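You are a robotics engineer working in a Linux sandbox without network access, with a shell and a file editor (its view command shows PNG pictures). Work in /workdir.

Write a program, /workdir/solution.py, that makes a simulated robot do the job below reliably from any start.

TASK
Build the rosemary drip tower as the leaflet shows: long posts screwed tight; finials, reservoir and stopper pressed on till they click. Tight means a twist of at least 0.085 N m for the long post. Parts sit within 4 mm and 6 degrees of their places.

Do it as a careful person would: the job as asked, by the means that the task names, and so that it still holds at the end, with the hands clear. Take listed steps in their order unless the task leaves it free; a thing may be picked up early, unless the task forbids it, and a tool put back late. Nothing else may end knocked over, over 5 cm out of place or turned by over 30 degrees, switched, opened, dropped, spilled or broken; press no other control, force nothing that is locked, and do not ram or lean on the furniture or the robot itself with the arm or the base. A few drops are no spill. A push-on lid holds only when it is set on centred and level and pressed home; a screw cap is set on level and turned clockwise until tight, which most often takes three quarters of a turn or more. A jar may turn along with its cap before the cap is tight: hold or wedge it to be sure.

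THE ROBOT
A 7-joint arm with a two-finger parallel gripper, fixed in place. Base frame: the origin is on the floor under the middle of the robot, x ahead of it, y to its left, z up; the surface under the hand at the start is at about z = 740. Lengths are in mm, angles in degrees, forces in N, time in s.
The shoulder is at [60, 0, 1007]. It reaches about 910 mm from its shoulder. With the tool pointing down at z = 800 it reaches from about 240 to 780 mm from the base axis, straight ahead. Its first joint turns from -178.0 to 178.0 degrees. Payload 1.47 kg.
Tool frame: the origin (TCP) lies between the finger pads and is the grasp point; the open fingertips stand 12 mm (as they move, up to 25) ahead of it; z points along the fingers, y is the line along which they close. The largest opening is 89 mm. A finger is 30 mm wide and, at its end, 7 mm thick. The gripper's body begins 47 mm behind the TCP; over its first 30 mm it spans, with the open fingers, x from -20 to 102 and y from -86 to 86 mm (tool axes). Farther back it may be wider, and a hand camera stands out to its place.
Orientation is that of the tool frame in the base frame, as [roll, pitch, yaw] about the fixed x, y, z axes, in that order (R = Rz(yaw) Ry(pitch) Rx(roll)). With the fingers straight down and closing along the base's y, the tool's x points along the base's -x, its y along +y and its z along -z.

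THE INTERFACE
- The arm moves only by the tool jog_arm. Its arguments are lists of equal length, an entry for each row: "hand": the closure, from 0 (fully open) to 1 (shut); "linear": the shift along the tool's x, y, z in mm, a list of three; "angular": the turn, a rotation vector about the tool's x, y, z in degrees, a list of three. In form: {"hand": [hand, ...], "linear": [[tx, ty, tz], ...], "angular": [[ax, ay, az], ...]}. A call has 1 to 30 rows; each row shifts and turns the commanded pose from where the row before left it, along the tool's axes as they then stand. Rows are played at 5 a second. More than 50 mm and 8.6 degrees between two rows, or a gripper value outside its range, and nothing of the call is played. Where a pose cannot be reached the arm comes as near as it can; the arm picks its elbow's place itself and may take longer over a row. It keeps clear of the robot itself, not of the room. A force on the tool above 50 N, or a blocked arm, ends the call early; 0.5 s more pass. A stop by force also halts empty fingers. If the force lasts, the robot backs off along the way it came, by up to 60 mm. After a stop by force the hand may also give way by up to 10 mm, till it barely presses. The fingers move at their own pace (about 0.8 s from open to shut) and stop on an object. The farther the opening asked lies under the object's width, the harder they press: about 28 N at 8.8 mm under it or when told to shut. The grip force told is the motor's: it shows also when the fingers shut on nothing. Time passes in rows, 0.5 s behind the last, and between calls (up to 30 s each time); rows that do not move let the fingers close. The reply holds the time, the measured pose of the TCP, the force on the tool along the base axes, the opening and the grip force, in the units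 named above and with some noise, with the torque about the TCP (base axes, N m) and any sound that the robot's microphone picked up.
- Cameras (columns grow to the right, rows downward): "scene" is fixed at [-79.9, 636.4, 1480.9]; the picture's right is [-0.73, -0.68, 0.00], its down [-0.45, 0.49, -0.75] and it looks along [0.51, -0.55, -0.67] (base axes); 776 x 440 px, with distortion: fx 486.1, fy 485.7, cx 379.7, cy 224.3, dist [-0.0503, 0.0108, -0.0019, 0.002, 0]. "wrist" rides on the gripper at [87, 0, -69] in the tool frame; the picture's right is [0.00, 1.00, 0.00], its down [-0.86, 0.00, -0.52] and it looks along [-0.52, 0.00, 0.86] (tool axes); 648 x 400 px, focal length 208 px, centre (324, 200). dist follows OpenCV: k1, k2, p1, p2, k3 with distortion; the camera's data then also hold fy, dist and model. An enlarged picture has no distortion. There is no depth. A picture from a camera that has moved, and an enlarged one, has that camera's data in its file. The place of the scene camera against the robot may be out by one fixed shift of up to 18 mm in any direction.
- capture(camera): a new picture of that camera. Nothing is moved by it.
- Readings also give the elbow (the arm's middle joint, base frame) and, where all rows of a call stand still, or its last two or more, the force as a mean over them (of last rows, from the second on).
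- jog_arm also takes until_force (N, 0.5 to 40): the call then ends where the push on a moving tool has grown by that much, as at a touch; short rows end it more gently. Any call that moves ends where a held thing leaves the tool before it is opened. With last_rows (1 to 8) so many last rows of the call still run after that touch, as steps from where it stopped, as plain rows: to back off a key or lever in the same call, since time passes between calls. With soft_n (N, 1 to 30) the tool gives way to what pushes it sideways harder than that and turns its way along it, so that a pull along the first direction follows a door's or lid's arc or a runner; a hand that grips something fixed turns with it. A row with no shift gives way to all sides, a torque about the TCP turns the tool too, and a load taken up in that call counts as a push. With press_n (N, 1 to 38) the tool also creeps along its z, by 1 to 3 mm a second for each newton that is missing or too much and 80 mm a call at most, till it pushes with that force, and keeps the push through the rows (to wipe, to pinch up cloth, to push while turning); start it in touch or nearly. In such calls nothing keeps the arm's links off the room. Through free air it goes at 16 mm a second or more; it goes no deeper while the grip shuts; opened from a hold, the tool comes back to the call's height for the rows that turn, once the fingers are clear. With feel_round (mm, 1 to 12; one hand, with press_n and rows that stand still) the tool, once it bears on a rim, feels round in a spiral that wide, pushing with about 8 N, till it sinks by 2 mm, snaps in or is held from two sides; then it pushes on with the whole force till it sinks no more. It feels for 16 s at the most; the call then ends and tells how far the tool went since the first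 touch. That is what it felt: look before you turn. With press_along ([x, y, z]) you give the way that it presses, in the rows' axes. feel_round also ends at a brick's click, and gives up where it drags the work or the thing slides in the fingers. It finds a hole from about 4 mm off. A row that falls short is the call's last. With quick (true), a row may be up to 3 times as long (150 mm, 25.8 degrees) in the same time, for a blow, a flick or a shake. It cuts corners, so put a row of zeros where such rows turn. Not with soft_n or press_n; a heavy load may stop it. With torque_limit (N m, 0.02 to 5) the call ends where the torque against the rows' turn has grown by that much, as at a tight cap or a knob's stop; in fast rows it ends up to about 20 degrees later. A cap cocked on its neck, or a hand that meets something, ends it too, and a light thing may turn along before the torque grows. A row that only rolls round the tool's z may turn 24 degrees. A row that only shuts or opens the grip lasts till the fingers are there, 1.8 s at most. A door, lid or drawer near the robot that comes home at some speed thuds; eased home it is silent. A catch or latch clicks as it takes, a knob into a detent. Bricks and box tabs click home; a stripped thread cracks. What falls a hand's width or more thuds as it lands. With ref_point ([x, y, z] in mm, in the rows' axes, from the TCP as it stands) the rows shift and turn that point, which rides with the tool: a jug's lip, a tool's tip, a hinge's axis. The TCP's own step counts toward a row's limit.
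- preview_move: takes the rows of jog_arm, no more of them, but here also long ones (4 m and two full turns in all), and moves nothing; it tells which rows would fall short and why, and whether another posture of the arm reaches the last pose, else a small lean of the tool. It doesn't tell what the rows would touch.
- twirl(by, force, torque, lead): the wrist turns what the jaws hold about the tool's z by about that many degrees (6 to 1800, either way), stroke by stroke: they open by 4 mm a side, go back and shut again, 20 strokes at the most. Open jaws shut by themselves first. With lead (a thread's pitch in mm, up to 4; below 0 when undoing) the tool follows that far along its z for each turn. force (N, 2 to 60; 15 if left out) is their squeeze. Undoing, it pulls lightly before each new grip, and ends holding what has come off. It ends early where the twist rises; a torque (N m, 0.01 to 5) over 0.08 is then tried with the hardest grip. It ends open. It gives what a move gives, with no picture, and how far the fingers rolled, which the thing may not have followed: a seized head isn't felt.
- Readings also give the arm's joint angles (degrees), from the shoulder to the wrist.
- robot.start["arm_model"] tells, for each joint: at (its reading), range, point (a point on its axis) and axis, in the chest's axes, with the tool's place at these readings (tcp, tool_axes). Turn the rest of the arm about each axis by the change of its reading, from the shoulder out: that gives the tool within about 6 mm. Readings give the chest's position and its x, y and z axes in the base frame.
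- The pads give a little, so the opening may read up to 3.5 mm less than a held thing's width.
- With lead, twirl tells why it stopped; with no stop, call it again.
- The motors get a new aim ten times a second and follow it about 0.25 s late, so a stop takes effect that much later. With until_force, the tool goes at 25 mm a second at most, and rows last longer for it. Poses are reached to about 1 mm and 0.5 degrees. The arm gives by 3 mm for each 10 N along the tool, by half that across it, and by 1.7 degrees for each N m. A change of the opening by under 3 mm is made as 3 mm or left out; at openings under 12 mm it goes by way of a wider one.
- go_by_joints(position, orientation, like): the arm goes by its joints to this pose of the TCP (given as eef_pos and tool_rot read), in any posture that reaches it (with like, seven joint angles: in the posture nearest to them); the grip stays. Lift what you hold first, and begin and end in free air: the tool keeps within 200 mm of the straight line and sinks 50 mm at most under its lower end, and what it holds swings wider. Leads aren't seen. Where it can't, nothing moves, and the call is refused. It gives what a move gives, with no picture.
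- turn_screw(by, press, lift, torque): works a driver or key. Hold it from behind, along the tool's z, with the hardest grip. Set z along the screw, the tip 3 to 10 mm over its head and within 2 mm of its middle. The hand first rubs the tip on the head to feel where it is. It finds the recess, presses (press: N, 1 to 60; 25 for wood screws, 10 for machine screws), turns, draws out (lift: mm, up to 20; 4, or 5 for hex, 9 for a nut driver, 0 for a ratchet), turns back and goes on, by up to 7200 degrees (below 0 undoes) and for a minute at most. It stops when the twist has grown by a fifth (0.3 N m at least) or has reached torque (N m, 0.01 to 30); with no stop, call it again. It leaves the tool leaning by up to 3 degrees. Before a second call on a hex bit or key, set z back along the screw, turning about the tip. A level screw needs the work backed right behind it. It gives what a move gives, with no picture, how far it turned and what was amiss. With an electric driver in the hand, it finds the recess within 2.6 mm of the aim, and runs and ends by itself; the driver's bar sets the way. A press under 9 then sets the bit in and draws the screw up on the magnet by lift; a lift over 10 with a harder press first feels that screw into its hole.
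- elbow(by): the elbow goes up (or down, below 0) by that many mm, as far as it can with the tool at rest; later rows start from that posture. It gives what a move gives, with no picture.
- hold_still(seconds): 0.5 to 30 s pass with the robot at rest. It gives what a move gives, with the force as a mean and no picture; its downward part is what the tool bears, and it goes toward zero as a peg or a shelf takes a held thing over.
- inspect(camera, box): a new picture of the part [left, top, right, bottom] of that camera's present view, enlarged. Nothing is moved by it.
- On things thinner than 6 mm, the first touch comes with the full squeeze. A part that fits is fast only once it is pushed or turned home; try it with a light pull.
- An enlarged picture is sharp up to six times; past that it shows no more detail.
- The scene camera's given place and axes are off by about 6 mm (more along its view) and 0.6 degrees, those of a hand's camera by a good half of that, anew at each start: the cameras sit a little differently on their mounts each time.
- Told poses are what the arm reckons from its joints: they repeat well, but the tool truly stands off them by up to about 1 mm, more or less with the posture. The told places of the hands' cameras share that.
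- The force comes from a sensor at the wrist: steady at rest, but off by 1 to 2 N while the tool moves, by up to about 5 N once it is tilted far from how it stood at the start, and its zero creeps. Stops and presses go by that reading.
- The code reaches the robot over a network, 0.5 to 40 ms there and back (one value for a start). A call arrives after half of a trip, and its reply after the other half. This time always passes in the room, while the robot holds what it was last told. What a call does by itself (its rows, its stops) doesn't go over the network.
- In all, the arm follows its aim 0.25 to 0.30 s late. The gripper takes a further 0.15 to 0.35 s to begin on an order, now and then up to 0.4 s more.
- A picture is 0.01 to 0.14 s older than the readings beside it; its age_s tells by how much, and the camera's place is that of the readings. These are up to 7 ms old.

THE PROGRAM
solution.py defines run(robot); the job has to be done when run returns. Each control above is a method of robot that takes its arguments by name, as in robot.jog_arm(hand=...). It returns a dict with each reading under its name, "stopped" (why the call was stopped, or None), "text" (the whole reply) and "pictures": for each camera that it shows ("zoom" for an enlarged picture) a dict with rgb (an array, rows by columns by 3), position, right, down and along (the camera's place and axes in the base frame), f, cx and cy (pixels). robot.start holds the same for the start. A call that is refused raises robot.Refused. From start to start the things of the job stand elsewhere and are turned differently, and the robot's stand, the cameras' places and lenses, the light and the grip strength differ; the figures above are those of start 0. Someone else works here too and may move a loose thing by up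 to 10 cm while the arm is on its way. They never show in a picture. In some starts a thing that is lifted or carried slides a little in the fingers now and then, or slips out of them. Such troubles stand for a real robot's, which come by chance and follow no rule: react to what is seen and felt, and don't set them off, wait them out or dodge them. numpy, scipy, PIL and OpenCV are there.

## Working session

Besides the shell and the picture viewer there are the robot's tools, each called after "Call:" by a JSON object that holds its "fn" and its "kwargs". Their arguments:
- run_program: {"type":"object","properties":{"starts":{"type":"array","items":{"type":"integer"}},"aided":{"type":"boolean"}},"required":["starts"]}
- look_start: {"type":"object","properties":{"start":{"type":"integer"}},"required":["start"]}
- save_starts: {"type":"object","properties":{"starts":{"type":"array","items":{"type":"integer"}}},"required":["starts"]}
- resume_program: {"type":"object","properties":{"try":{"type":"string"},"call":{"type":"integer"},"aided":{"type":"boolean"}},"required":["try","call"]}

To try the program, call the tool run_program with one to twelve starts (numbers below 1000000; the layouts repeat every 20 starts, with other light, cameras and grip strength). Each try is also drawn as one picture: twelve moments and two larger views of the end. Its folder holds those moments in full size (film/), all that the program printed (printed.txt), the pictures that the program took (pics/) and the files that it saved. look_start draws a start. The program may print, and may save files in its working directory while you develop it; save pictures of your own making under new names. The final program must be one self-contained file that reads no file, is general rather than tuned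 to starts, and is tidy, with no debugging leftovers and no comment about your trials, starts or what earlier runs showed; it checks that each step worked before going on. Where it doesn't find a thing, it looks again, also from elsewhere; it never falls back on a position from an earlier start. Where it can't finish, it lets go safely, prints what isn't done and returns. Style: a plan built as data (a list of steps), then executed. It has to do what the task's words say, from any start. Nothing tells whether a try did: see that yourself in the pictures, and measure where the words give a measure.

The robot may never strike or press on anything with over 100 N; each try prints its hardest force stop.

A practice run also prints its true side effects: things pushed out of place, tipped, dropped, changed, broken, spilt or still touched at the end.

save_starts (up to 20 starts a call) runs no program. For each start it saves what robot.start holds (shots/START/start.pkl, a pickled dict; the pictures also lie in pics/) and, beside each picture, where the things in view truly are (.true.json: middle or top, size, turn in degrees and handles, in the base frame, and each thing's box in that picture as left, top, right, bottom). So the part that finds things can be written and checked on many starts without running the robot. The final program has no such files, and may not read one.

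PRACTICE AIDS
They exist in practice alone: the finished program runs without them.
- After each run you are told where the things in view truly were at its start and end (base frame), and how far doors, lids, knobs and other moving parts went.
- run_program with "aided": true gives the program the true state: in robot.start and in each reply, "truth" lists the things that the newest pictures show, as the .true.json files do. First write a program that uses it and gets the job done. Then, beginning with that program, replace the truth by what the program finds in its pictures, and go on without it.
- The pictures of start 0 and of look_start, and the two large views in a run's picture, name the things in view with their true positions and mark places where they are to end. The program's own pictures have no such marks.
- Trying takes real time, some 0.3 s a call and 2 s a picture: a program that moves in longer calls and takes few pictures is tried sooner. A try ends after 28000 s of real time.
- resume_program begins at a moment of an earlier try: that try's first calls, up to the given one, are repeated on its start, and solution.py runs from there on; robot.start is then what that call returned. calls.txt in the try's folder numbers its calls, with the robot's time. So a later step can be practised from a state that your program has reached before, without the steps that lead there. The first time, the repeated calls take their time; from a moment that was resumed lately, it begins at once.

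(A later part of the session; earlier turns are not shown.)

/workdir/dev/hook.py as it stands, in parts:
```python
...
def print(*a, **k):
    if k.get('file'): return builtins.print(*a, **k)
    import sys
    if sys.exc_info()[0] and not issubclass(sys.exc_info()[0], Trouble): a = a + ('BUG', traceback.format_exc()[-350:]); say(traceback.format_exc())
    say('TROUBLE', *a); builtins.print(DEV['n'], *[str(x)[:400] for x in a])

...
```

```bash
cd /workdir; cat src/b_kit.py; ls runs/031_start61 runs/031_start61/pics | tr '\n' ' ' | cut -c1-3000
```

```text
# ---------------------------------------------------------------- the kit

TABLE_TOP = 740.0
TABLE_HALF = np.array([600.0, 350.0])
POST_SPOTS = [54 * np.array([np.cos(a), np.sin(a)]) for a in np.radians([90, 210, 330])]

# Colours as (blueness, greenness, lightness) against the table, in log units, and their spread.
SLATE = (-0.25, -0.02, -0.2), (0.12, 0.05, 0.4)
WALNUT = (-0.85, -0.04, -0.25), (0.25, 0.06, 0.45)
COPPER = (-0.95, -0.04, 0.35), (0.35, 0.07, 0.5)
BRASS = (-1.1, 0.17, 0.0), (0.45, 0.11, 0.7)
BLACK = (-0.55, 0.0, -0.8), (0.4, 0.07, 0.5)
STEEL = (-0.38, -0.02, 0.55), (0.22, 0.05, 0.5)
GLASS = (-0.27, 0.03, 0.4), (0.15, 0.05, 0.5)
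GREEN = (-0.55, 0.45, -0.1), (0.3, 0.17, 0.6)
AMBER = (-1.4, 0.02, 0.1), (0.45, 0.1, 0.6)
PAPER = (-0.4, 0.0, 0.5), (0.18, 0.06, 0.6)


@dataclass(eq=False)
class Kind:
    """A kind of part, with its foot at the origin and its axis along z."""
    name: str
    solids: list
    colour: tuple
    patch: np.ndarray       # points that show this colour
    width: float = 0.0      # across the grip
    tips: float = 0.0       # the height of the fingertips in the grip
    ring: bool = False      # whether it is taken with one finger in its hole
    symmetry: int = 0       # the turn after which it looks the same; 0 if it is round
    crown: float = 0.0      # the opening at which the fingertips bear on its top
    plug: float = 0.0       # the radius of its foot, if that is wide and goes into a hole
    rights: int = 0         # a tilt from which it rights itself when it is let go
    perforated: tuple = ()  # heights at which small holes tell its foot from its top

    @cached_property
    def surface(self):
        return np.vstack([solid.surface() for solid in self.solids])

    @cached_property
    def hull(self):
        return Block((-self.radius, self.radius), (-self.radius, self.radius), (0, self.height), self.radius)

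    @cached_property
    def rests(self):
        """The poses in which it can rest on the table, the most upright first."""
        return [self.on_table(angle) for angle in self.solids[0].resting_tilts() if not (self.symmetry and angle)]

    @cached_property
    def stances(self):
        """The poses in which it may be let go on the table, the most upright first."""
        return sorted(self.rests + [self.on_table(self.rights)] * bool(self.rights), key=tilt)

    def on_table(self, angle):
        return raised(self.tilted(angle), TABLE_TOP - apply(self.tilted(angle), self.surface)[:, 2].min())

    def tilted(self, angle):
        """Its pose with its middle at the origin and its axis tilted toward x."""
        return nudge([0, 0, 0, 0, angle, 0]) @ frame([0, 0, -self.height / 2])

    @cached_property
    def attitudes(self):
        """Poses with its middle at the origin and its axis pointing every way."""
        step = 15 if self.size < 4 * self.radius else 7.5
        return [spin(a) @ self.tilted(t) for t in np.arange(0, 91 if self.symmetry else 181, step)
                for a in np.linspace(0, 360, int(360 / step * np.sin(np.radians(t))) + 1, endpoint=False)]

    @property
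    def size(self):
        """The radius of the ball that holds it."""
        return np.hypot(self.radius, self.height / 2)

    @property
    def grain(self):
        """The width of a pixel in which its shape still shows."""
        return min(self.size / 22, self.radius / 6)

    @property
    def radius(self):
        return self.solids[0].radius

    @property
    def height(self):
        return self.solids[0].high


def post_profile(body, pin):
    return [(0, 0), (7.9, 0), (7.9, body), (4, body), (4, body + pin - 2), (2.55, body + pin), (0, body + pin)]


def axis_points(low, high):
    return np.linspace([0, 0, low], [0, 0, high], 8)


BASE = Kind("tower base",
            [Lathe([(0, 0), (82.9, 0), (82.9, 21), (82, 22.2), (29.9, 22.2), (29.9, 19.2), (0, 19.2)])]
            + [Lathe([(4, 22.2), (4, 33.5), (3, 35.2), (0, 35.2)], at) for at in POST_SPOTS],
            SLATE, np.vstack([circle(72, 22, 16), circle(40, 22, 8)]), symmetry=120)
SHELF = Kind("ring shelf",
             [Lathe([(25.27, 5), (25.27, 0), (68.05, 0), (68.05, 10), (25.27, 10), (25.27, 5)])]
             + [Lathe([(5.4, 10), (4.36, 10), (4.36, 9)], at, opaque=False) for at in POST_SPOTS],
             WALNUT, np.vstack([circle(63, 10, 16), circle(32, 10, 8)]),
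             width=47, tips=1.5, ring=True, symmetry=120, crown=60)
LONG_POST = Kind("long post", [Lathe(post_profile(105, 24))], BRASS, axis_points(35, 100), width=15.8, tips=72)
SHORT_POST = Kind("short post", [Lathe(post_profile(70, 20))], BLACK, axis_points(30, 55), width=15.8, tips=42)
DISH = Kind("drip dish",
            [Lathe([(0, 0), (27.5, 0), (29.07, 1.6), (29.07, 15.1), (26.06, 15.1), (26.06, 4), (0, 4)])],
            COPPER, circle(18, 10, 8), width=58.1, tips=7, crown=48, plug=29)
CARAFE = Kind("carafe",
              [Lathe([(0, 0), (22.2, 0), (24.8, 3.7), (24.8, 41), (18.15, 56.5), (18.15, 66.5), (14.9, 66.5),
                      (14.9, 56), (21, 42), (21, 4), (0, 4)])],
              GLASS, circle(16, 25, 8), width=36.3, tips=56.5, crown=26, plug=25)
CUP = Kind("infusion cup",
           [Lathe([(0, 0), (21.55, 0), (24.54, 4), (24.54, 34.2), (29.05, 34.2), (29.05, 40), (24.54, 40),
                   (24.54, 60.1), (21.4, 60.1), (21.4, 4), (0, 4)])],
           ((-0.7, 0.1, 0.4), (0.4, 0.1, 0.6)), circle(27, 40, 12), width=49.1, tips=44, crown=39, plug=24)
FILTER = Kind("steel filter",
              [Lathe([(0, 0), (18, 0), (20.65, 3), (20.65, 42.1), (24.56, 42.1), (24.56, 52), (18.4, 52),
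                      (17.4, 50.85), (17.4, 4), (0, 4)])],
              STEEL, circle(21.5, 52, 8), width=49.1, tips=44, crown=36, plug=21)
POD = Kind("rosemary pod", [Lathe([(0, 0), (14.5, 0), (16.47, 2.5), (16.47, 55.3), (15, 58), (0, 58)])],
           GREEN, circle(10, 50, 8), width=32.9, tips=50.5, plug=17, perforated=(8, 11, 14, 17))
LID = Kind("spreader lid", [Lathe([(0, 10.3), (17, 10.3), (17, 0), (23.55, 0), (23.55, 17), (0, 17)])],
           STEEL, circle(17, 17, 8), width=47.1, tips=4)
FINIAL = Kind("finial",
              [Lathe([(0, 0), (8.9, 0)] + [(8.9 * np.cos(a), 12 + 10.3 * np.sin(a))
                                           for a in np.radians(np.arange(0, 90, 15))] + [(0, 22.3)])],
              BRASS, circle(5, 12, 8), width=17.8, tips=3, rights=25)
VALVE = Kind("drip valve",
             [Lathe([(0, 0), (22.4, 0), (24.6, 4), (24.6, 11.1), (29.07, 11.1), (29.07, 15.1), (12, 15.1),
                     (12, 19.1), (13.4, 19.1), (13.4, 28.1), (12, 28.1), (12, 31.1), (5, 31.1), (5, 40.2),
                     (3.65, 42.1), (0, 42.1)])],
             ((-0.42, -0.02, 0.4), (0.28, 0.05, 0.6)), circle(24, 15, 8), width=26.8, tips=18.5, plug=24, rights=48)
RESERVOIR = Kind("reservoir",
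                 [Lathe([(0, 11), (5.3, 11), (5.3, 1), (6.15, 0), (18.9, 0), (18.9, 16), (28.1, 24), (28.1, 54),
                         (13.8, 64), (13.8, 76.2), (10, 76.2), (10, 62), (0, 62)])],
                 AMBER, np.vstack([circle(20, 42, 8), axis_points(45, 70)]), width=56.2, tips=33, crown=16)
STOPPER = Kind("stopper",
               [Lathe([(0, 0), (7.55, 0), (9.6, 3.4), (9.6, 11.4), (14.45, 11.4), (14.45, 23.4), (11.5, 25.2),
                       (6.5, 26.8), (3.2, 27.4), (0, 27.4)])],
               WALNUT, circle(9, 22, 8), width=28.9, tips=13.5)
LEAFLET = Kind("leaflet", [Block((-210, 210), (0, 297), (-3, 0))], PAPER,
               np.vstack([np.linspace([-200, 6, 0], [200, 6, 0], 20), np.linspace([-203, 6, 0], [-203, 200, 0], 8),
                          np.linspace([203, 6, 0], [203, 200, 0], 8)]))
RACK = Kind("rack", [Block((-82, 82), (-54, 54), (0, 30))], WALNUT, np.zeros((1, 3)))
POSTS = LONG_POST, SHORT_POST
LEAFLET_SLOPE = 60.0
RACK_FLOOR = 6.0


@dataclass(eq=False)
class Thing:
    kind: Kind
    pose: np.ndarray
    fitted: bool = False    # whether it is part of the tower
    strayed: bool = False   # whether it has left the place where it was laid out

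    @property
    def middle(self):
        return apply(self.pose, [0, 0, self.kind.height / 2])

    @property
    def points(self):
        return apply(self.pose, self.kind.surface)

    @property
    def top(self):
        """The middle of its highest stretch."""
        if not lies(self.pose):
            return self.middle + [0, 0, self.kind.height / 2]
        points = self.points
        return np.average(points, axis=0, weights=np.exp(2 * (points[:, 2] - points[:, 2].max())))

    @property
    def shape(self):
        return self.kind.solids, self.pose

    def settled(self, degrees, mm):
        """Its pose with its y axis level, and flat on the table if it is this close to a rest there."""
        kind, heading, angle = self.kind, spin(bearing(self.pose[:, 2])), tilt(self.pose)
        for rest in kind.rests:
            if abs(tilt(rest) - angle) < degrees and abs(Thing(kind, rest).middle[2] - self.middle[2]) < mm:
                return frame(self.middle * [1, 1, 0]) @ heading @ rest
        return frame(self.middle) @ heading @ kind.tilted(angle * (angle > 3))

    def level_distance(self, places):
        """How far places lie outside its outline as seen from above."""
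        outline = cv2.convexHull(self.points[:, :2].astype(np.float32))[:, 0]
        sides = np.roll(outline, -1, axis=0) - outline
        normals = sides[:, ::-1] * [1, -1] / (np.linalg.norm(sides, axis=1, keepdims=True) + 1e-9)
        return (places[:, :2] @ normals.T - (outline * normals).sum(1)).max(1)


runs/031_start61: calls.txt film film.png pics printed.txt solution.py  runs/031_start61/pics: 000_scene.json 000_scene.png 000_wrist.json 000_wrist.png 005_zoom.json 005_zoom.png 007_zoom.json 007_zoom.png 009_zoom.json 009_zoom.png 012_zoom.json 012_zoom.png 014_zoom.json 014_zoom.png 016_zoom.json 016_zoom.png 019_zoom.json 019_zoom.png 021_zoom.json 021_zoom.png 023_zoom.json 023_zoom.png 025_zoom.json 025_zoom.png 028_zoom.json 028_zoom.png 031_zoom.json 031_zoom.png 035_zoom.json 035_zoom.png 038_zoom.json 038_zoom.png 042_zoom.json 042_zoom.png 046_zoom.json 046_zoom.png 049_zoom.json 049_zoom.png 052_zoom.json 052_zoom.png 054_zoom.json 054_zoom.png 058_zoom.json 058_zoom.png 069_zoom.json 069_zoom.png 070_zoom.json 070_zoom.png 078_zoom.json 078_zoom.png 081_zoom.json 081_zoom.png 091_zoom.json 091_zoom.png 092_zoom.json 092_zoom.png 102_zoom.json 102_zoom.png 105_zoom.json 105_zoom.png 115_zoom.json 115_zoom.png 116_zoom.json 116_zoom.png 122_zoom.json 122_zoom.png 125_zoom.json 125_zoom.png 133_zoom.json 133_zoom.png 137_zoom.json 137_zoom.png 145_zoom.json 145_zoom.png 146_zoom.json 146_zoom.png 153_zoom.json 153_zoom.png 158_zoom.json 158_zoom.png 165_zoom.json 165_zoom.png 166_zoom.json 166_zoom.png 176_zoom.json 176_zoom.png 180_zoom.json 180_zoom.png 192_zoom.json 192_zoom.png 194_zoom.json 194_zoom.png 196_zoom.json 196_zoom.png 198_zoom.json 198_zoom.png 200_zoom.json 200_zoom.png 202_zoom.json 202_zoom.png 204_zoom.json 204_zoom.png 209_zoom.json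 209_zoom.png 216_zoom.json 216_zoom.png 217_zoom.json 217_zoom.png 309_zoom.json 309_zoom.png 312_zoom.json 312_zoom.png 315_zoom.json 315_zoom.png 318_zoom.json 318_zoom.png 324_zoom.json 324_zoom.png 325_zoom.json 325_zoom.png 332_zoom.json 332_zoom.png 336_zoom.json 336_zoom.png 344_zoom.json 344_zoom.png 345_zoom.json 345_zoom.png 358_zoom.json 358_zoom.png 362_zoom.json 362_zoom.png 370_zoom.json 370_zoom.png 371_zoom.json 371_zoom.png 409_zoom.json 409_zoom.png 412_zoom.json 412_zoom.png 419_zoom.json 419_zoom.png 420_zoom.json 420_zoom.png 429_zoom.json 429_zoom.png 434_zoom.json 434_zoom.png 441_zoom.json 441_zoom.png 442_zoom.json 442_zoom.png 451_zoom.json 451_zoom.png 455_zoom.json 455_zoom.png 462_zoom.json 462_zoom.png 463_zoom.json 463_zoom.png 471_zoom.json 471_zoom.png 475_zoom.json 475_zoom.png 482_zoom.json 482_zoom.png 483_zoom.json 483_zoom.png 490_zoom.json 490_zoom.png 494_zoom.json 494_zoom.png 503_zoom.json 503_zoom.png 504_zoom.json 504_zoom.png 511_zoom.json 511_zoom.png 515_zoom.json 515_zoom.png 522_zoom.json 522_zoom.png 523_zoom.json 523_zoom.png 531_zoom.json 531_zoom.png 535_zoom.json 535_zoom.png 542_zoom.json 542_zoom.png 543_zoom.json 543_zoom.png 555_zoom.json 555_zoom.png 569_zoom.json 569_zoom.png 573_zoom.json 573_zoom.png 580_zoom.json 580_zoom.png 581_zoom.json 581_zoom.png 593_zoom.json 593_zoom.png 606_zoom.json 606_zoom.png 611_zoom.json 611_zoom.png 618_zoom.json 618_zoom.png 619_zoom.json 619_zoom.png 631_zoom.json 631_zoom.png 645_zoom.jso
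```

```bash
cd /workdir; cat src/f_eyes.py; cat src/d_arm.py
```

```text
# ---------------------------------------------------------------- looking

SEARCH_ORDER = ([BASE], [SHELF], POSTS, [DISH, CARAFE, CUP, FILTER, POD, LID, FINIAL, VALVE, RESERVOIR, STOPPER])
SURVEY = [(u, -200) for u in (440, 220, 0, -220, -440)] + [(u, 60) for u in (-440, -220, 0, 220, 440)]
SECOND_SURVEY = [(u, -280) for u in (-330, 0, 330)] + [(u, -40) for u in (520, 310, 100, -100, -310, -520)]
# Yaw, lean, sideways offset and height of the tool for the pictures that show how the camera is mounted.
CALIBRATION = [(-135, 0, 0, 150), (-90, 0, -35, 85), (-45, 0, 0, 150), (0, 30, 0, 110),
               (45, 0, 0, 150), (90, 0, -35, 85), (135, 0, 0, 150)]
LEAST_SCORE = 0.33


def rests(kind, upset=False):
    """The ways in which a part may be laid out and, if it may have been upset, rest on the table."""
    poses = list(kind.rests) if upset else []
    if kind in POSTS:
        poses.append(raised(kind.on_table(0), RACK_FLOOR))
    elif not upset:
        poses.append(kind.on_table(90 if kind is RESERVOIR else 0))
    return [spin(a) @ pose for pose in poses for a in (AZIMUTHS if lies(pose) else [0])]


def surroundings(points, margin):
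    return np.vstack([points + shift for shift in circle(margin, 0, 8)])


class Eyes:
    """Takes pictures with the wrist camera and keeps the room's things up to date."""

    def __init__(self, robot, mover, parts):
        self.robot, self.mover, self.room, self.parts = robot, mover, mover.room, parts
        self.lens = Picture(robot.start["pictures"]["wrist"])
        self.camera, self.mount = inverse(mover.pose) @ self.lens.told, np.eye(4)

    def photograph(self, points):
        """A picture enlarged so that it just takes in the points."""
        size = self.lens.size
        uv = np.clip(self.lens.pixels(apply(inverse(self.mover.pose @ self.camera @ self.mount), points)), 0, size)
        half = size / 2 * np.clip((np.ptp(uv, axis=0) / size).max(), 1 / 6, 1)
        middle = np.clip((uv.min(0) + uv.max(0)) / 2, half, size - half)
        time.sleep(0.3)
        reply = self.robot.inspect(camera="wrist", box=np.r_[middle - half, middle + half].round().tolist())
        picture = Picture(reply["pictures"]["zoom"], self.mount)
        return picture.without(apply(self.tool(picture), block.corners) for block in fingers(self.mover.opening))

    def tool(self, picture):
        return picture.told @ inverse(self.camera)

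    def tour(self, targets, distance, radius, yaws=(0, 45, -45, 90, -90), slant=0):
        """A picture of the surroundings of each target that can be seen."""
        pictures = []
        for target in targets:
            pose = self.room.viewpoint(target, self.camera[:3, 3], distance, yaws, slant)
            if pose is not None:
                self.mover.reach(pose, FULL_OPENING)
                pictures.append(self.photograph(target + circle(radius, 0, 12)))
        return pictures

    def look_from_both_sides(self, target, distance, radius):
        return [picture for side in (1, -1)
                for picture in self.tour([target], distance, radius, side * np.array([80, 105, 55, 130, 25]), 24)]

    def survey(self, stations):
        return self.tour(apply(self.room.table, [(u, v, 0) for u, v in stations]), 440, 215)

    def missing(self, kind):
        return self.parts.count(kind) - sum(thing.kind is kind for thing in self.room.things)

    def take_stock(self, pictures, order=SEARCH_ORDER):
        """Adds the missing parts that the pictures show to the room; the drawings on the leaflet don't count."""
        pictures = [p.without(t.points for t in self.room.things if t.kind is LEAFLET) for p in pictures]
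        for kinds in order:
            if not any(map(self.missing, kinds)):
                continue
            places = tinted_places(pictures, self.room.free_places(6.0, 4.0))
            found = [(score, Thing(kind, pose)) for kind in kinds if self.missing(kind)
                     for score, pose in candidates(pictures, kind, rests(kind), places)]
            for score, thing in sorted(found, key=score_of):
                if score > LEAST_SCORE and self.missing(thing.kind) and self.room.has_space(thing):
                    if thing.kind.symmetry:
                        thing.pose = best_turn(pictures, thing.kind, thing.pose)
                    thing.pose = self.fit_loose(pictures, thing, thing.pose)[0]
                    self.room.things.append(thing)
            self.room.add_rack()

    def fit_loose(self, pictures, thing, pose):
        twist = 5 if tilt(pose) > 45 else 2 if thing.kind.symmetry else 0
        return fit_pose(pictures, thing.kind.solids, pose, [2, 2, 0.5, 0, 0, twist], self.room.near(thing),
                        pivot=frame(Thing(thing.kind, pose).middle))

    def calibrate(self):
        """Finds how the camera sits on its mount, from pictures of the nearest shelf from all sides."""
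        shelf = self.room.nearest(SHELF)
        target, pictures = apply(shelf.pose, [0, 0, SHELF.height]), []
        heading = bearing(target - self.room.chain.shoulder)
        for yaw, lean, aside, height in CALIBRATION:
            options = list(product((0, 10, 20, 30), (0, 40, 80)))
            pose = self.room.easiest([frame(target) @ spin(heading) @ nudge([0, 0, 0, 0, -out, 0])
                                      @ pointing(yaw, lean) @ frame([0, aside, -height - more])
                                      for out, more in options], [out / 10 + more / 20 for out, more in options])
            if pose is not None:
                self.mover.travel(pose)
                pictures.append(self.photograph(target + circle(84, 0, 12)))
        x, found = fit_edges(lambda x: [(p, p.told @ nudge(x[:6]), SHELF.solids, displaced(shelf.pose, x[6:]), ())
                                        for p in pictures],
                             [2.5, 2.5, 2.5, 0.5, 0.5, 0.5, 6, 6, 0.3, 0, 0, 3], (24, 16, 10, 6, 4, 3, 2, 2))
        if found < 0.55 or len(pictures) < 4:
            raise Trouble("the pictures of the shelf don't agree")
        self.mount = nudge(x[:6])

    def learn_room(self):
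        """Finds the leaflet, the camera's mount and the parts."""
        pictures = self.survey(SURVEY)
        self.room.things = [Thing(LEAFLET, find_leaflet(pictures, self.room.table))]
        self.take_stock(pictures, SEARCH_ORDER[:3])
        if self.missing(BASE) or self.missing(SHELF):
            pictures += self.survey(SECOND_SURVEY)
            self.take_stock(pictures, SEARCH_ORDER[:3])
        self.calibrate()
        del self.room.things[1:]
        for picture in pictures:
            picture.pose = picture.told @ self.mount
        self.take_stock(pictures)
        if any(map(self.missing, self.parts)):
            self.take_stock(self.survey(SECOND_SURVEY))

    def find(self, kind):
        """A loose part of this kind; a missing one is looked for near where it was, then all over the table."""
        around = self.room.last_seen.get(kind, self.room.table[:3, 3])
        target = np.r_[around[:2], TABLE_TOP + 40]
        tours = [lambda: self.tour([target], 370, 190) + self.look_from_both_sides(target, 370, 190),
                 lambda: self.survey(SURVEY), lambda: self.survey(SECOND_SURVEY)]
        for tour in tours:
            if self.missing(kind):
                pictures = tour()
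                self.update_stock(pictures, kind)
                self.search(pictures, kind, around)
        return self.room.nearest(kind)

    def update_stock(self, pictures, sought):
        """Follows the loose parts, other than the sought kind, that no longer show where they were."""
        gone = [t for t in self.room.things if t.kind.width and t.kind is not sought and not t.fitted
                and any(p.lookup(t.points)[2].all() for p in pictures)
                and best_shift(pictures, t.kind, t.pose, grid(3, 1.0), self.room.near(t))[0] < LEAST_SCORE / 2]
        self.room.things = [thing for thing in self.room.things if thing not in gone]
        self.take_stock(pictures, [[thing.kind] for thing in gone])
        for thing in gone:
            if self.missing(thing.kind):
                self.room.things.append(thing)

    def search(self, pictures, kind, around):
        """Takes a close look at what may be a missing part, on the table and then on other things."""
        known = [thing.points for thing in self.room.things if not (thing.kind is RACK and kind in POSTS)]
        unexplained = [picture.without(known) for picture in pictures]
        places, tried = tinted_places(unexplained, self.room.free_places(6.0, 4.0)), []
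        for finds in (lambda: candidates(unexplained, kind, rests(kind, upset=True), places),
                      lambda: perched(pictures, kind, self.room.perches(kind, around))):
            for thing in [Thing(kind, pose, strayed=True) for score, pose in finds() if score > 0.8 * LEAST_SCORE]:
                if not self.room.is_known(thing) and all(np.linalg.norm(thing.middle - m) > 10 for m in tried):
                    tried.append(thing.middle)
                    if self.examine(thing) and not self.room.is_known(thing):
                        self.room.things.append(thing)
                        return

    def examine(self, thing, *guesses):
        """Finds from close by how a part lies, which may be any way round; tells whether it shows."""
        kind = thing.kind
        pictures = self.look_from_both_sides(thing.middle, 150 + 1.5 * kind.size, 60 + kind.size)
        pose = attitude(pictures, kind, [thing.pose, *guesses], self.room.near(thing)) if pictures else None
        if pose is None:
            return False
        thing.pose = Thing(kind, pose).settled(4, 2.5)
        if kind.symmetry:
            thing.pose = self.fit_turn(pictures, kind, thing.pose)
        return True

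    def fit_turn(self, pictures, kind, pose):
        pose = best_turn(pictures, kind, pose)
        return fit_pose(pictures, kind.solids, pose, [0.2, 0.2, 0, 0, 0, 2], pivot=pose)[0]

    def locate(self, thing):
        """Corrects the pose of a loose part from close by; tells whether it is still there."""
        picture = self.photograph(surroundings(thing.points[::5], 14))
        pose = best_shift([picture], thing.kind, thing.pose, grid(7, 0.5), self.room.near(thing))[1]
        pose, found = self.fit_loose([picture], thing, pose)
        if found > SEEN:
            thing.pose = pose
        return found > SEEN

    def locate_load(self):
        """Corrects the pose of the held part in the hand, where it may have slid."""
        load, kind, width = self.mover.load, self.mover.load.kind, self.mover.grip.width
        tip = fingertips(width)
        if kind.ring:       # the outer finger lies against its rim
            load.pose[1, 3] = np.sign(load.pose[1, 3]) * (kind.radius - self.mover.opening / 2)
        showing = load.points[load.points[:, 2] > tip - 30]
        picture = self.photograph(surroundings(apply(self.mover.pose, showing[::5]), 12))
        tool = self.tool(picture)
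        pads, expected = tool @ frame([0, 0, tip - 6]), tool @ load.pose
        sight = (expected - picture.pose)[:3, 3] / np.linalg.norm((expected - picture.pose)[:3, 3])

        def fit(guess):
            pose, found = fit_pose([picture], kind.solids, guess, [1.5, 0.3, 1, 0.3, 1, 0.5], (), (8, 5, 3, 2, 2), pads)
            slide = difference(pose, expected)
            doubt = 0.006 * np.linalg.norm(slide[:3]) + 0.012 * np.linalg.norm(slide[3:])
            return found - doubt - 0.7 * abs(slide[:3] @ sight) / width, pose

        slides = grid(14, 0.7)[:, [0, 2, 1]] @ tool[:3, :3].T
        swung = [pads @ nudge([0, 0, 0, 0, a, 0]) @ inverse(pads) @ expected for a in np.arange(-24, 25, 2)]
        guesses = [*likeliest([picture], kind.solids, swung, slides, 3),
                   *likeliest([picture], kind.solids, [expected], slides[np.abs(slides @ sight) < 1], 1)]
        merit, pose = fit(expected)
        merit, pose = max([(merit + 0.04, pose), *map(fit, guesses)], key=lambda item: item[0])
        if merit < SEEN - 0.1:
            return
        load.pose = inverse(tool) @ (self.fit_turn([picture], kind, pose) if kind.symmetry else pose)

    def locate_seated(self, picture, thing, seat):
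        """Corrects the pose of a part that was put on its seat; tells whether it shows there."""
        fits = [fit_pose([picture], thing.kind.solids, raised(seat, h), [1, 1, 1.5, 1, 1, bool(thing.kind.symmetry)],
                         self.room.near(thing), (8, 5, 3, 2, 2)) for h in {0, round(thing.pose[2, 3] - seat[2, 3])}]
        pose, found = max(fits, key=lambda item: item[1])
        if found > SEEN and tilt(pose) < 3:
            thing.pose = frame(pose[:3, 3], seat[:3, :3])
        return found > SEEN and tilt(pose) < 3

    def tower(self):
        """All that is built, and its solids in the frame of the base."""
        things = [thing for thing in self.room.things if thing.fitted]
        return things, [solid.moved(inverse(things[0].pose) @ t.pose) for t in things for solid in t.kind.solids]

    def locate_tower(self, pictures, others=(), guess=None):
        """Corrects the pose of all that is built or rests on it; tells whether it shows."""
        things, solids = self.tower()
        base = things[0].pose
        guess = base if guess is None else guess
        pose, found = fit_pose(pictures, solids, raised(guess, TABLE_TOP - guess[2, 3]), [1.5, 1.5, 0.4, 0, 0, 1.5],
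                               others, (8, 5, 3, 2, 2))
        if found > SEEN:
            for thing in [t for t in self.room.things if apart(t.pose, base) < BASE.radius]:
                thing.pose = pose @ inverse(base) @ thing.pose
        return found > SEEN

    def find_tower(self):
        """Looks at the tower from two sides, and round for it if it isn't where it was; tells whether it shows."""
        things, solids = self.tower()
        base = things[0].pose
        target = apply(base, [0, 0, max(thing.points[:, 2].max() for thing in things) / 2 - TABLE_TOP / 2])
        for distance, radius in ((240 + target[2] - TABLE_TOP, 110), (420, 200)):
            pictures = self.look_from_both_sides(target, distance, radius)
            if pictures and self.locate_tower(pictures):
                return True
            guess = best_shift(pictures, BASE, base, grid(radius - 80, 2.0))[1]
            guess = max((guess @ spin(a) for a in np.arange(-60, 60, 1.5)),
                        key=lambda pose: edge_match(pictures, solids[1:], pose, grid(2, 1.0)).max())
            if pictures and self.locate_tower(pictures, guess=guess):
                return True
        return False


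# ---------------------------------------------------------------- the arm

FULL_OPENING = 88.8
PALM = [Block((-20, 27), (-52, 52), (-75, -47), 14), Block((-25, 31), (-52, 52), (-100, -75), 20),
        Block((-34, 34), (-52, 52), (-112, -100), 32), Block((-38, 38), (-52, 52), (-150, -112), 32),
        Block((-58, -30), (-18, 18), (-121, -79)), Block((30, 55), (-7, 7), (-135, -114)),
        Block((55, 85), (-7, 7), (-118, -88)), Block((72, 112), (-20, 20), (-100, -60)),
        Block((-42, 42), (-42, 42), (-295, -150), 42)]
WRIST_POINT = [0, 0, -247]
LINK_RADIUS = 58.0
LINK_BULGE = 48.0   # by which the forearm and the wrist are wider along the axes of their joints


class Trouble(Exception):
    """A step can't go on as planned."""


class Missing(Trouble):
    """A part is nowhere to be seen, so trying again won't help."""


def knuckle(opening):
    """The y and z of a finger's pivot in the tool frame."""
    y = opening / 2 + 26
    return y, np.sqrt(55 ** 2 - (y - 35) ** 2) - 90.9


def fingertips(opening):
    return knuckle(opening)[1] + 61


def fingers(opening):
    (y, z), face, tip = knuckle(opening), opening / 2, fingertips(opening)
    sizes = [(16.5, (face, face + 7), (tip - 42, tip)), (9, (face + 7, face + 14), (tip - 42, tip - 8)),
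             (15, (face + 3, y + 8), (z - 8, z + 22)), (8, (35, y + 18), (-98, z + 3))]
    return [Block((-half, half), side * np.array(across), along) for side in (1, -1) for half, across, along in sizes]


def pointing(yaw, lean=0.0):
    """The tool pointing down with its camera toward the yaw, then tipped toward its camera by the lean."""
    return spin(yaw) @ nudge([0, 0, 0, 180, 0, 0]) @ nudge([0, 0, 0, 0, lean, 0])


def tool_pose(reply):
    return frame(reply["eef_pos"], Rotation.from_euler("xyz", reply["tool_rot"], degrees=True).as_matrix())


class Chain:
    """The arm's kinematics, for many postures at once."""

    def __init__(self, start):
        model = start["arm_model"]
        self.zero, self.range = np.array(model["at"]), np.array(model["range"])
        self.points = np.array(model["point"]) + start["chest position"]
        self.axes = np.array(model["axis"]) / np.linalg.norm(model["axis"], axis=1, keepdims=True)
        self.shoulder, self.tool = self.points[0], tool_pose(start)

    def forward(self, joints):
        """The tool's poses, and a point and the direction of each joint's axis."""
        poses, points, axes = np.tile(np.eye(4), (len(joints), 1, 1)), [], []
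        for angles, point, axis in zip((joints - self.zero).T, self.points, self.axes):
            points.append(poses[:, :3, :3] @ point + poses[:, :3, 3])
            axes.append(poses[:, :3, :3] @ axis)
            poses[:, :3, :3] = poses[:, :3, :3] @ turn(angles[:, None] * axis)
            poses[:, :3, 3] = points[-1] - poses[:, :3, :3] @ point
        return poses @ self.tool, np.stack(points, 1), np.stack(axes, 1)

    def solve(self, poses):
        """Joint angles with the elbow up, or else a little to one side; NaN where the pose is out of reach."""
        poses = np.array(poses)
        joints = np.full((len(poses), 7), np.nan)
        for twist in (0, 30, -30):
            left = np.isnan(joints[:, 0])
            if left.any():
                joints[left] = self.converge(poses[left], twist)
        return joints

    def converge(self, poses, twist):
        heading = bearing(((poses @ [*WRIST_POINT, 1])[:, :3] - self.shoulder).T)
        joints = np.tile([0.0, 0, twist, 100, 0, 70, 0], (len(poses), 1))
        joints[:, 0], joints[:, 6] = heading - twist, heading - bearing(poses[:, :, 1].T) - 90
        free = [0, 1, 3, 4, 5, 6]
        for _ in range(22):
            now, points, axes = self.forward(joints)
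            turns = Rotation.from_matrix(poses[:, :3, :3] @ now[:, :3, :3].transpose(0, 2, 1)).as_rotvec()
            error = np.c_[poses[:, :3, 3] - now[:, :3, 3], 300 * turns]
            slopes = np.dstack([np.cross(axes, now[:, None, :3, 3] - points), 300 * axes])[:, free]
            step = np.degrees(np.linalg.solve(slopes @ slopes.transpose(0, 2, 1) + 100 * np.eye(6),
                                              slopes @ error[..., None])[..., 0])
            joints[:, free] += step * 25 / np.maximum(np.abs(step).max(1, keepdims=True), 25)
        joints[:, 6] = (joints[:, 6] + 180) % 360 - 180
        within = ((joints > self.range[:, 0] + 4) & (joints < self.range[:, 1] - 4)).all(1)
        joints[~(within & (np.linalg.norm(error, axis=1) < 0.5) & (joints[:, 3] > 32))] = np.nan
        return joints

    def strain(self, joints):
        """The cost of postures.

        It grows toward a stretched or folded elbow, a straight wrist, the end stops and the mast behind the robot.
        """
        size = np.abs(joints)
        over = [(size[:, 0] - 92) / 7, (-42 - joints[:, 1]) / 12, size[:, 2] / 25,
                (joints[:, 3] - 150) / 12, (58 - joints[:, 3]) / 12, size[:, 4] / 100,
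                (25 - size[:, 5]) / 8, (joints[:, 5] - 120) / 15, (size[:, 6] - 150) / 20]
        return np.nan_to_num((np.maximum(over, 0) ** 2).sum(0), nan=np.inf)


class Arm:
    """Moves the robot, and keeps its readings and the pose that it was last told to take."""

    def __init__(self, robot):
        self.robot, self.closure, self.clicked, self.popped = robot, 0.0, False, False
        self.note(robot.start)
        self.aim = self.pose

    def note(self, reply, aim=None):
        self.pose, self.joints = tool_pose(reply), np.array(reply["joint angles"])
        self.opening, self.wrench = reply["grip_width"], np.r_[reply["force"], 1000 * np.array(reply["torque"])]
        self.clicked = self.clicked or any(word in str(reply.get("heard")) for word in ("click", "snap"))
        self.popped = self.popped or "pop" in str(reply.get("heard"))
        astray = aim is None or reply["stopped"] or np.linalg.norm(aim[:3, 3] - self.pose[:3, 3]) > 50
        self.aim = self.pose if astray else aim
        return reply["stopped"]

    def play(self, poses, **options):
        """Passes through the poses; tells why it stopped, if it did."""
        for first in range(0, len(poses), 30):
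            part = poses[first:first + 30]
            rows = [inverse(a) @ b for a, b in zip([self.aim] + part, part)]
            reply = self.robot.jog_arm(hand=[self.closure] * len(rows), linear=[r[:3, 3].tolist() for r in rows],
                                       angular=[turn_vector(r).tolist() for r in rows], **options)
            if self.note(reply, part[-1]):
                return reply["stopped"]
        return None

    def glide(self, goal, step=25.0, **options):
        """Goes straight to the goal in rows of about this length."""
        start, x = self.aim, difference(goal, self.aim)
        count = int(max(np.linalg.norm(x[:3]) / step, np.linalg.norm(x[3:]) / 6)) + 1
        stopped = self.play([displaced(start, x * (k + 1) / count) for k in range(count)], **options)
        if stopped and "row's line" in stopped:
            self.aim = displaced(start, x * ((self.pose - start)[:3, 3] @ x[:3]) / (x[:3] @ x[:3]))
        return stopped

    def swing(self, poses, joints):
        """Goes by the joints to the last of the poses; where that is refused, it passes through them."""
        goal = poses[-1]
        angles = Rotation.from_matrix(goal[:3, :3]).as_euler("xyz", degrees=True)
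        try:
            return self.note(self.robot.go_by_joints(position=goal[:3, 3].tolist(), orientation=angles.tolist(),
                                                     like=joints.tolist()), goal)
        except self.robot.Refused:
            return self.play(poses)

    def set_fingers(self, opening):
        self.closure = float(np.clip(1 - opening / FULL_OPENING, 0, 1))
        if abs(self.opening - opening) > 2:
            self.play([self.aim])
```

```bash
cd /workdir; ls runs/031_start61/pics | grep png | tail -60 | tr '\n' ' '; tail -5 runs/031_start61/calls.txt; cat runs/031_start61/pics/645_zoom.json | cut -c1-600; cat dev/mont.py
```

```text
504_zoom.png 511_zoom.png 515_zoom.png 522_zoom.png 523_zoom.png 531_zoom.png 535_zoom.png 542_zoom.png 543_zoom.png 555_zoom.png 569_zoom.png 573_zoom.png 580_zoom.png 581_zoom.png 593_zoom.png 606_zoom.png 611_zoom.png 618_zoom.png 619_zoom.png 631_zoom.png 645_zoom.png 649_zoom.png 656_zoom.png 657_zoom.png 666_zoom.png 670_zoom.png 676_zoom.png 680_zoom.png 690_zoom.png 697_zoom.png 704_zoom.png 706_zoom.png 708_zoom.png 710_zoom.png 713_zoom.png 715_zoom.png 717_zoom.png 719_zoom.png 721_zoom.png 723_zoom.png 725_zoom.png 727_zoom.png 729_zoom.png 731_zoom.png 733_zoom.png 735_zoom.png 737_zoom.png 739_zoom.png 741_zoom.png 745_zoom.png 747_zoom.png 750_zoom.png 752_zoom.png 754_zoom.png 756_zoom.png 758_zoom.png 760_zoom.png 762_zoom.png 765_zoom.png 767_zoom.png 724 1329.9 s go_by_joints
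725 1330.2 s inspect
726 1332.6 s jog_arm
727 1333.9 s jog_arm
728 1334.8 s go_by_joints
{"position": [547.4, 316.7, 1105.6], "right": [-0.4989, -0.8667, 0.0005], "down": [-0.7422, 0.4276, 0.516], "along": [-0.4474, 0.257, -0.8566], "f": 682.1, "cx": 435.3, "cy": 82.2, "age_s": 0.041}
import sys,cv2,numpy as np
def mont(files,out,cols=2,scale=1.):
    ims=[cv2.imread(f) if isinstance(f,str) else f for f in files]
    if scale!=1: ims=[cv2.resize(i,None,fx=scale,fy=scale,interpolation=cv2.INTER_AREA) for i in ims]
    h=max(i.shape[0] for i in ims);w=max(i.shape[1] for i in ims)
    rows=(len(ims)+cols-1)//cols
    M=np.zeros((rows*h,cols*w,3),np.uint8)
    for k,i in enumerate(ims): M[(k//cols)*h:(k//cols)*h+i.shape[0],(k%cols)*w:(k%cols)*w+i.shape[1]]=i
    cv2.imwrite(out,M)
if __name__=='__main__': mont(sys.argv[4:],sys.argv[1],int(sys.argv[2]),float(sys.argv[3]))
```

```bash
cd /workdir/runs/031_start61/pics; python3 ../../../dev/mont.py /tmp/m.png 3 0.62 645_zoom.png 649_zoom.png 656_zoom.png 657_zoom.png 666_zoom.png 670_zoom.png 676_zoom.png 680_zoom.png 690_zoom.png 697_zoom.png 704_zoom.png 706_zoom.png; for n in 645 649 656 657 666 670 676 680 690 697 704 706; do echo $n $(cut -c1-140 ${n}_zoom.json); done
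```

```text
645 {"position": [547.4, 316.7, 1105.6], "right": [-0.4989, -0.8667, 0.0005], "down": [-0.7422, 0.4276, 0.516], "along": [-0.4474, 0.257, -0.856
649 {"position": [643.0, 113.4, 902.3], "right": [0.2598, -0.9656, -0.0036], "down": [-0.826, -0.2243, 0.5172], "along": [-0.5003, -0.1314, -0.8
656 {"position": [515.4, 461.7, 1114.0], "right": [0.6484, -0.7613, -0.0012], "down": [-0.6498, -0.5542, 0.5202], "along": [-0.3968, -0.3365, -0
657 {"position": [515.4, 461.7, 1114.0], "right": [0.6485, -0.7613, -0.0012], "down": [-0.6498, -0.5542, 0.5202], "along": [-0.3968, -0.3366, -0
666 {"position": [513.7, 463.3, 1114.7], "right": [0.6548, -0.7557, -0.0047], "down": [-0.647, -0.5638, 0.5134], "along": [-0.3906, -0.3332, -0.
670 {"position": [790.1, -38.7, 889.6], "right": [-0.6222, -0.7388, -0.259], "down": [-0.6488, 0.3015, 0.6987], "along": [-0.4381, 0.6028, -0.66
676 {"position": [790.2, -37.7, 888.7], "right": [-0.6097, -0.749, -0.2591], "down": [-0.6539, 0.2907, 0.6985], "along": [-0.4479, 0.5953, -0.66
680 {"position": [584.3, -16.3, 965.0], "right": [0.8659, 0.5003, 0.0068], "down": [0.3698, -0.6308, -0.6822], "along": [-0.3369, 0.5932, -0.731
690 {"position": [645.3, 29.3, 933.5], "right": [0.0026, -1.0, -0.0007], "down": [-0.8549, -0.0026, 0.5186], "along": [-0.5187, -0.0007, -0.8549
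697 {"position": [645.7, 29.5, 953.1], "right": [0.0024, -1.0, -0.0], "down": [-0.8554, -0.0021, 0.518], "along": [-0.518, -0.0012, -0.8554], "f
704 {"position": [316.3, 477.6, 1197.0], "right": [0.4783, 0.8782, 0.0004], "down": [0.6704, -0.3655, 0.6457], "along": [0.5672, -0.3086, -0.763
706 {"position": [524.8, 279.7, 1197.4], "right": [-0.8542, -0.52, -0.001], "down": [-0.3969, 0.6506, 0.6474], "along": [-0.336, 0.5534, -0.7622
```

View /tmp/m.png

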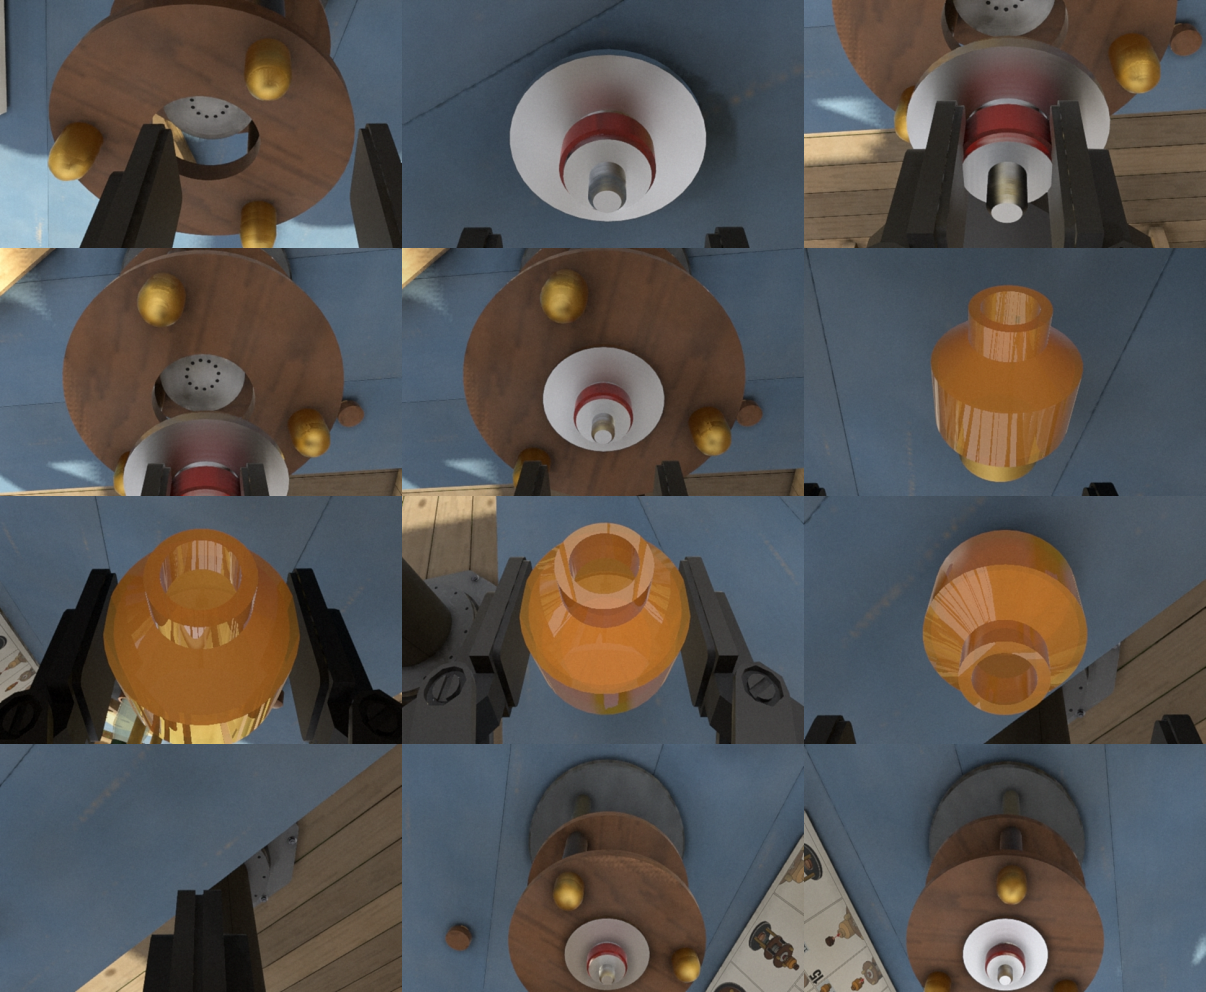

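```bash
cd /workdir; cat > solution.py <<'E'
import numpy as np
from PIL import Image
def run(robot):
    s = robot.start
    print({k: s.get(k) for k in ("clock", "eef_pos", "grip_width", "stopped", "heard")})
    for n in range(5):
        r = robot.capture(camera="scene")
        Image.fromarray(np.asarray(r["pictures"]["scene"]["rgb"], np.uint8)).save(f"sc{n}.png")
        r = robot.hold_still(seconds=0.5)
        print({k: r.get(k) for k in ("clock", "grip_width", "stopped", "heard")})
E
cat dev/hook.py dev/r2.py; cat dev/build.sh
```

```text
# ================================================================ DEV HOOKS
import pickle, traceback, base64, zlib
DEV = dict(log=[], n=0, f=None, robot=None, clock=0)
np.set_printoptions(suppress=True, linewidth=200, precision=2)
def say(*a):
    if DEV['f'] is None: DEV['f'] = open('dev.txt', 'w')
    print(f"[{DEV['n']:3d} {DEV['clock']:6.1f} {time.process_time():5.0f}]", *a, file=DEV['f'], flush=True)
class Spy:
    def __init__(self, robot):
        self.r, self.start, self.Refused = robot, robot.start, robot.Refused
    def __getattr__(self, name):
        def call(**kw):
            try:
                r = getattr(self.r, name)(**kw)
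            except self.Refused as e:
                say('REFUSED', name, e); raise
            DEV['n'] += 1; DEV['clock'] = r.get('clock', DEV['clock'])
            if 'truth' in r: DEV['truth'] = r['truth']
            if name not in ('inspect', 'capture'):
                opts = {k: v for k, v in kw.items() if k not in ('hand', 'linear', 'angular', 'position', 'orientation', 'like')}
                extra = {k: v for k, v in r.items() if k not in ('stopped', 'text', 'clock', 'eef_pos', 'tool_rot', 'force', 'torque', 'grip_width', 'grasp_force', 'joint angles', 'elbow', 'chest position', 'chest axes', 'pictures', 'truth', 'mean force', 'stops so far') and not k.startswith(('joints allow', 'stopped in'))}
                say(' ', name, len(kw.get('hand', [])), opts or '', r.get('eef_pos'), 'F', r.get('force'), 'w', r.get('grip_width'), (r['stopped'] or '')[:75], extra or '', np.round(r['joint angles']).astype(int) if name == 'go_by_joints' else '')
            DEV.setdefault('texts', []).append((DEV['n'], name, kw, r['text']))
            return r
        return call
_photo = Eyes.photograph
def photo(self, points):
    p = _photo(self, points)
    p.n = DEV['n']; DEV['pics'] = DEV.get('pics', [])[-3:] + [p]
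    DEV['log'].append(dict(n=p.n, position=p.told[:3, 3], right=p.told[:3, 0], down=p.told[:3, 1], along=p.told[:3, 2], f=p.f, cx=p.centre[0] + .5, cy=p.centre[1] + .5, mount=self.mount, tool=self.tool(p), w=self.mover.opening, truth=DEV.get('truth'),
                           things=[(t.kind.name, t.pose, t.fitted) for t in self.room.things], load=self.mover.load and (self.mover.load.kind.name, self.mover.load.pose)))
    return p
Eyes.photograph = photo
_fit = fit_pose
def fit_pose(pictures, solids, pose, spread, others=(), reaches=(5, 3, 2, 2), pivot=None):
    T, found = _fit(pictures, solids, pose, spread, others, reaches, pivot)
    DEV['best'] = max(DEV.get('best', 0), found * (len(reaches) == 5))
    if len(pictures) == 1:
        import sys
        say('   fit', sys._getframe(1).f_code.co_name, 'found %.2f' % found, 'shift', T[:3, 3] - pose[:3, 3], 'turn', turn_vector(T @ inverse(pose)))
        DEV['log'][-1].setdefault('fits', []).append(pictures[0].trace(solids, T, others, 7)[1].astype(np.float32))
        DEV['log'][-1].setdefault('found', []).append((sys._getframe(1).f_code.co_name, found))
    return T, found
def report(room):
    truth = DEV.get('truth') or []
    for t in room.things:
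        say('thing', t.kind.name, (t.pose[:3, 3] if t.kind in (LEAFLET, RACK) else t.middle).round(1), 'yaw %.0f tilt %.0f' % (bearing(t.pose[:3, 2] if tilt(t.pose) > 45 else t.pose[:3, 0]), tilt(t.pose)))
def finish():
    pickle.dump(DEV['log'], open('log.pkl', 'wb')); pickle.dump(DEV.get('texts'), open('texts.pkl', 'wb'))
def save_state(b, tag):
    names = {id(t): n for n, t in b.built.items()}
    st = dict(things=[(t.kind.name, t.pose, t.fitted, names.get(id(t))) for t in b.room.things], mount=b.eyes.mount, camera=b.eyes.camera, table=b.room.table, closure=b.mover.closure, aim=b.mover.aim,
              start={k: v for k, v in DEV['start'].items() if k in ('arm_model', 'chest position', 'eef_pos', 'tool_rot')}, lens=(b.eyes.lens.f, b.eyes.lens.centre), n=DEV['n'], load=b.mover.load and (b.mover.load.kind.name, b.mover.load.pose))
    DEV.setdefault('states', {})[DEV['n']] = st
    pickle.dump(DEV['states'], open('states.pkl', 'wb')); say('=== STATE', tag)
def make_builder(robot):
    if 'STATE' not in globals():
        DEV['start'] = robot.start
        return Builder(robot, PLAN)
    st = pickle.loads(zlib.decompress(base64.b64decode(STATE)))
    kinds = {k.name: k for k in globals().values() if isinstance(k, Kind)}
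    DEV['start'], DEV['n'] = st['start'], st['n']
    b = Builder.__new__(Builder); b.robot = robot
    b.room = Room(Chain(st['start']), st['table']); b.mover = Mover(robot, b.room); b.mover.closure, b.mover.aim = (st['closure'], st['aim']) if st['aim'] is not None else (1 - b.mover.opening / FULL_OPENING, b.mover.aim)
    
    e = b.eyes = Eyes.__new__(Eyes); e.robot, e.mover, e.room, e.parts = robot, b.mover, b.room, [BASE] + [s.kind for s in PLAN]
    e.lens = Picture(dict(right=[1, 0, 0], down=[0, 1, 0], along=[0, 0, 1], position=[0, 0, 0], rgb=np.zeros((400, 648, 3), np.uint8), f=st['lens'][0], cx=st['lens'][1][0] + .5, cy=st['lens'][1][1] + .5))
    b.hand = Hand(b.mover, b.eyes)
    e.camera, e.mount, b.built = st['camera'], st['mount'], {}
    for kind, pose, fitted, name in st['things']:
        b.room.things.append(Thing(kinds[kind], frame(pose[:3, 3], Rotation.from_matrix(pose[:3, :3] / np.linalg.norm(pose[:3, :3], axis=0)).as_matrix()), fitted))
        if name: b.built[name] = b.room.things[-1]
    return b

_plan = Room.plan_carry
def plan(self, thing, goals, grips, lift=0.0):
    c = _plan(self, thing, goals, grips, lift)
    if grips: say('plan', thing.kind.name, c and ('cost %.1f lean %.0f' % (c.cost, 180 - tilt(c.grip.pose)), c.grip.pose[:3, 3], 'tilt %.0f->%.0f' % (tilt(thing.pose), tilt(goals[0]))))
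    return c
Room.plan_carry = plan
_lower = Hand.lower
def lower(self, place, entry):
    r = _lower(self, place, entry); say('short %.1f' % r); return r
Hand.lower = lower

import builtins
def print(*a, **k):
    if k.get('file'): return builtins.print(*a, **k)
    import sys
    if sys.exc_info()[0] and not issubclass(sys.exc_info()[0], Trouble): a = a + ('BUG', traceback.format_exc()[-350:]); say(traceback.format_exc())
    say('TROUBLE', *a); builtins.print(DEV['n'], *[str(x)[:400] for x in a])

_ll = Eyes.locate_load
def ll(self):
    load = self.mover.load
    before = load.pose.copy(); r = _ll(self)
    d = difference(load.pose, before)
    if np.abs(d).max() > 1.5 or not np.abs(d).max() > 1e-9: say('LOAD', d.round(1))
Eyes.locate_load = ll
def desc(t): return '%s %s tilt %.0f dir %.0f' % (t.kind.name, t.middle.round(0), tilt(t.pose), bearing(t.pose[:, 2]))
def truth_near(t):
    T = [(np.linalg.norm(np.array(x['centre']) - t.middle), x['tilt'], x['centre']) for x in DEV.get('truth') or [] if t.kind.name.split()[-1] in x['name']]
    return 'TRUE off %.1f tilt %s' % min(T)[:2] if T else ''
_ex = Eyes.examine
def ex(self, thing, *g):
    before = desc(thing); DEV['best'] = 0; r = _ex(self, thing, *g)
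    say('EXAMINE', r, '%.2f' % DEV['best'], before, '->', desc(thing)[len(thing.kind.name):], truth_near(thing))
    for l in DEV['log'][-2:]: l['examined'] = (thing.kind.name, thing.pose, r)
    for l, p in zip(DEV['log'][-2:], DEV['pics'][-2:]): l['fits'] = [p.trace(thing.kind.solids, thing.pose, self.room.near(thing), 7)[1].astype(np.float32)]
    return r
Eyes.examine = ex
_se = Eyes.search
def se(self, pictures, kind, around):
    say('SEARCH', kind.name, around.round(0), len(pictures))
    DEV['log'][-1]['search'] = (kind.name, around, [p.n for p in pictures], self.room.table, [(t.kind.name, t.pose, t.fitted) for t in self.room.things])
    return _se(self, pictures, kind, around)
Eyes.search = se
def drop(b, over, rng, speed=20, lean=0):
    """own test: lets the held part fall while the hand moves"""
    m = b.mover
    d = circle(speed, 0, 12)[rng.integers(12)]
    goal = displaced(over, np.r_[0, 0, 0, circle(lean, 0, 12)[rng.integers(12)]])
    if np.isnan(b.room.chain.solve([frame(-4 * d) @ goal])).any(): goal, d = over, 0 * d
    m.travel(frame(-4 * d) @ goal)
    m.closure = float(1 - (m.grip.span + 14) / FULL_OPENING)
    m.play([frame(k * d) @ m.aim for k in range(1, 6)])
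    m.play([m.aim] * 3); m.set_fingers(0)
    say('DROPPED', m.load.kind.name)
    raise Trouble('test drop')

def run(robot):
    robot = Spy(robot)
    try:
        b = make_builder(robot); m = b.mover
        if not b.built:
            b.prepare(); report(b.room); say('mount', b.eyes.mount[:3, 3], turn_vector(b.eyes.mount)); save_state(b, 'prepared')
        for step in PLAN:
            if step.name in b.built: continue
            try: b.perform(step); b.mend(PLAN)
            except Trouble as e:
                print('FAILED', e); break
            save_state(b, step.name); finish()
        b.withdraw()
    except Exception:
        print(traceback.format_exc()[-400:])
    finish()
#!/bin/bash
# build.sh [extra dev files...]
cd /workdir; cat src/*.py "$@" > solution.py; python3 -m py_compile solution.py && wc -l solution.py
```

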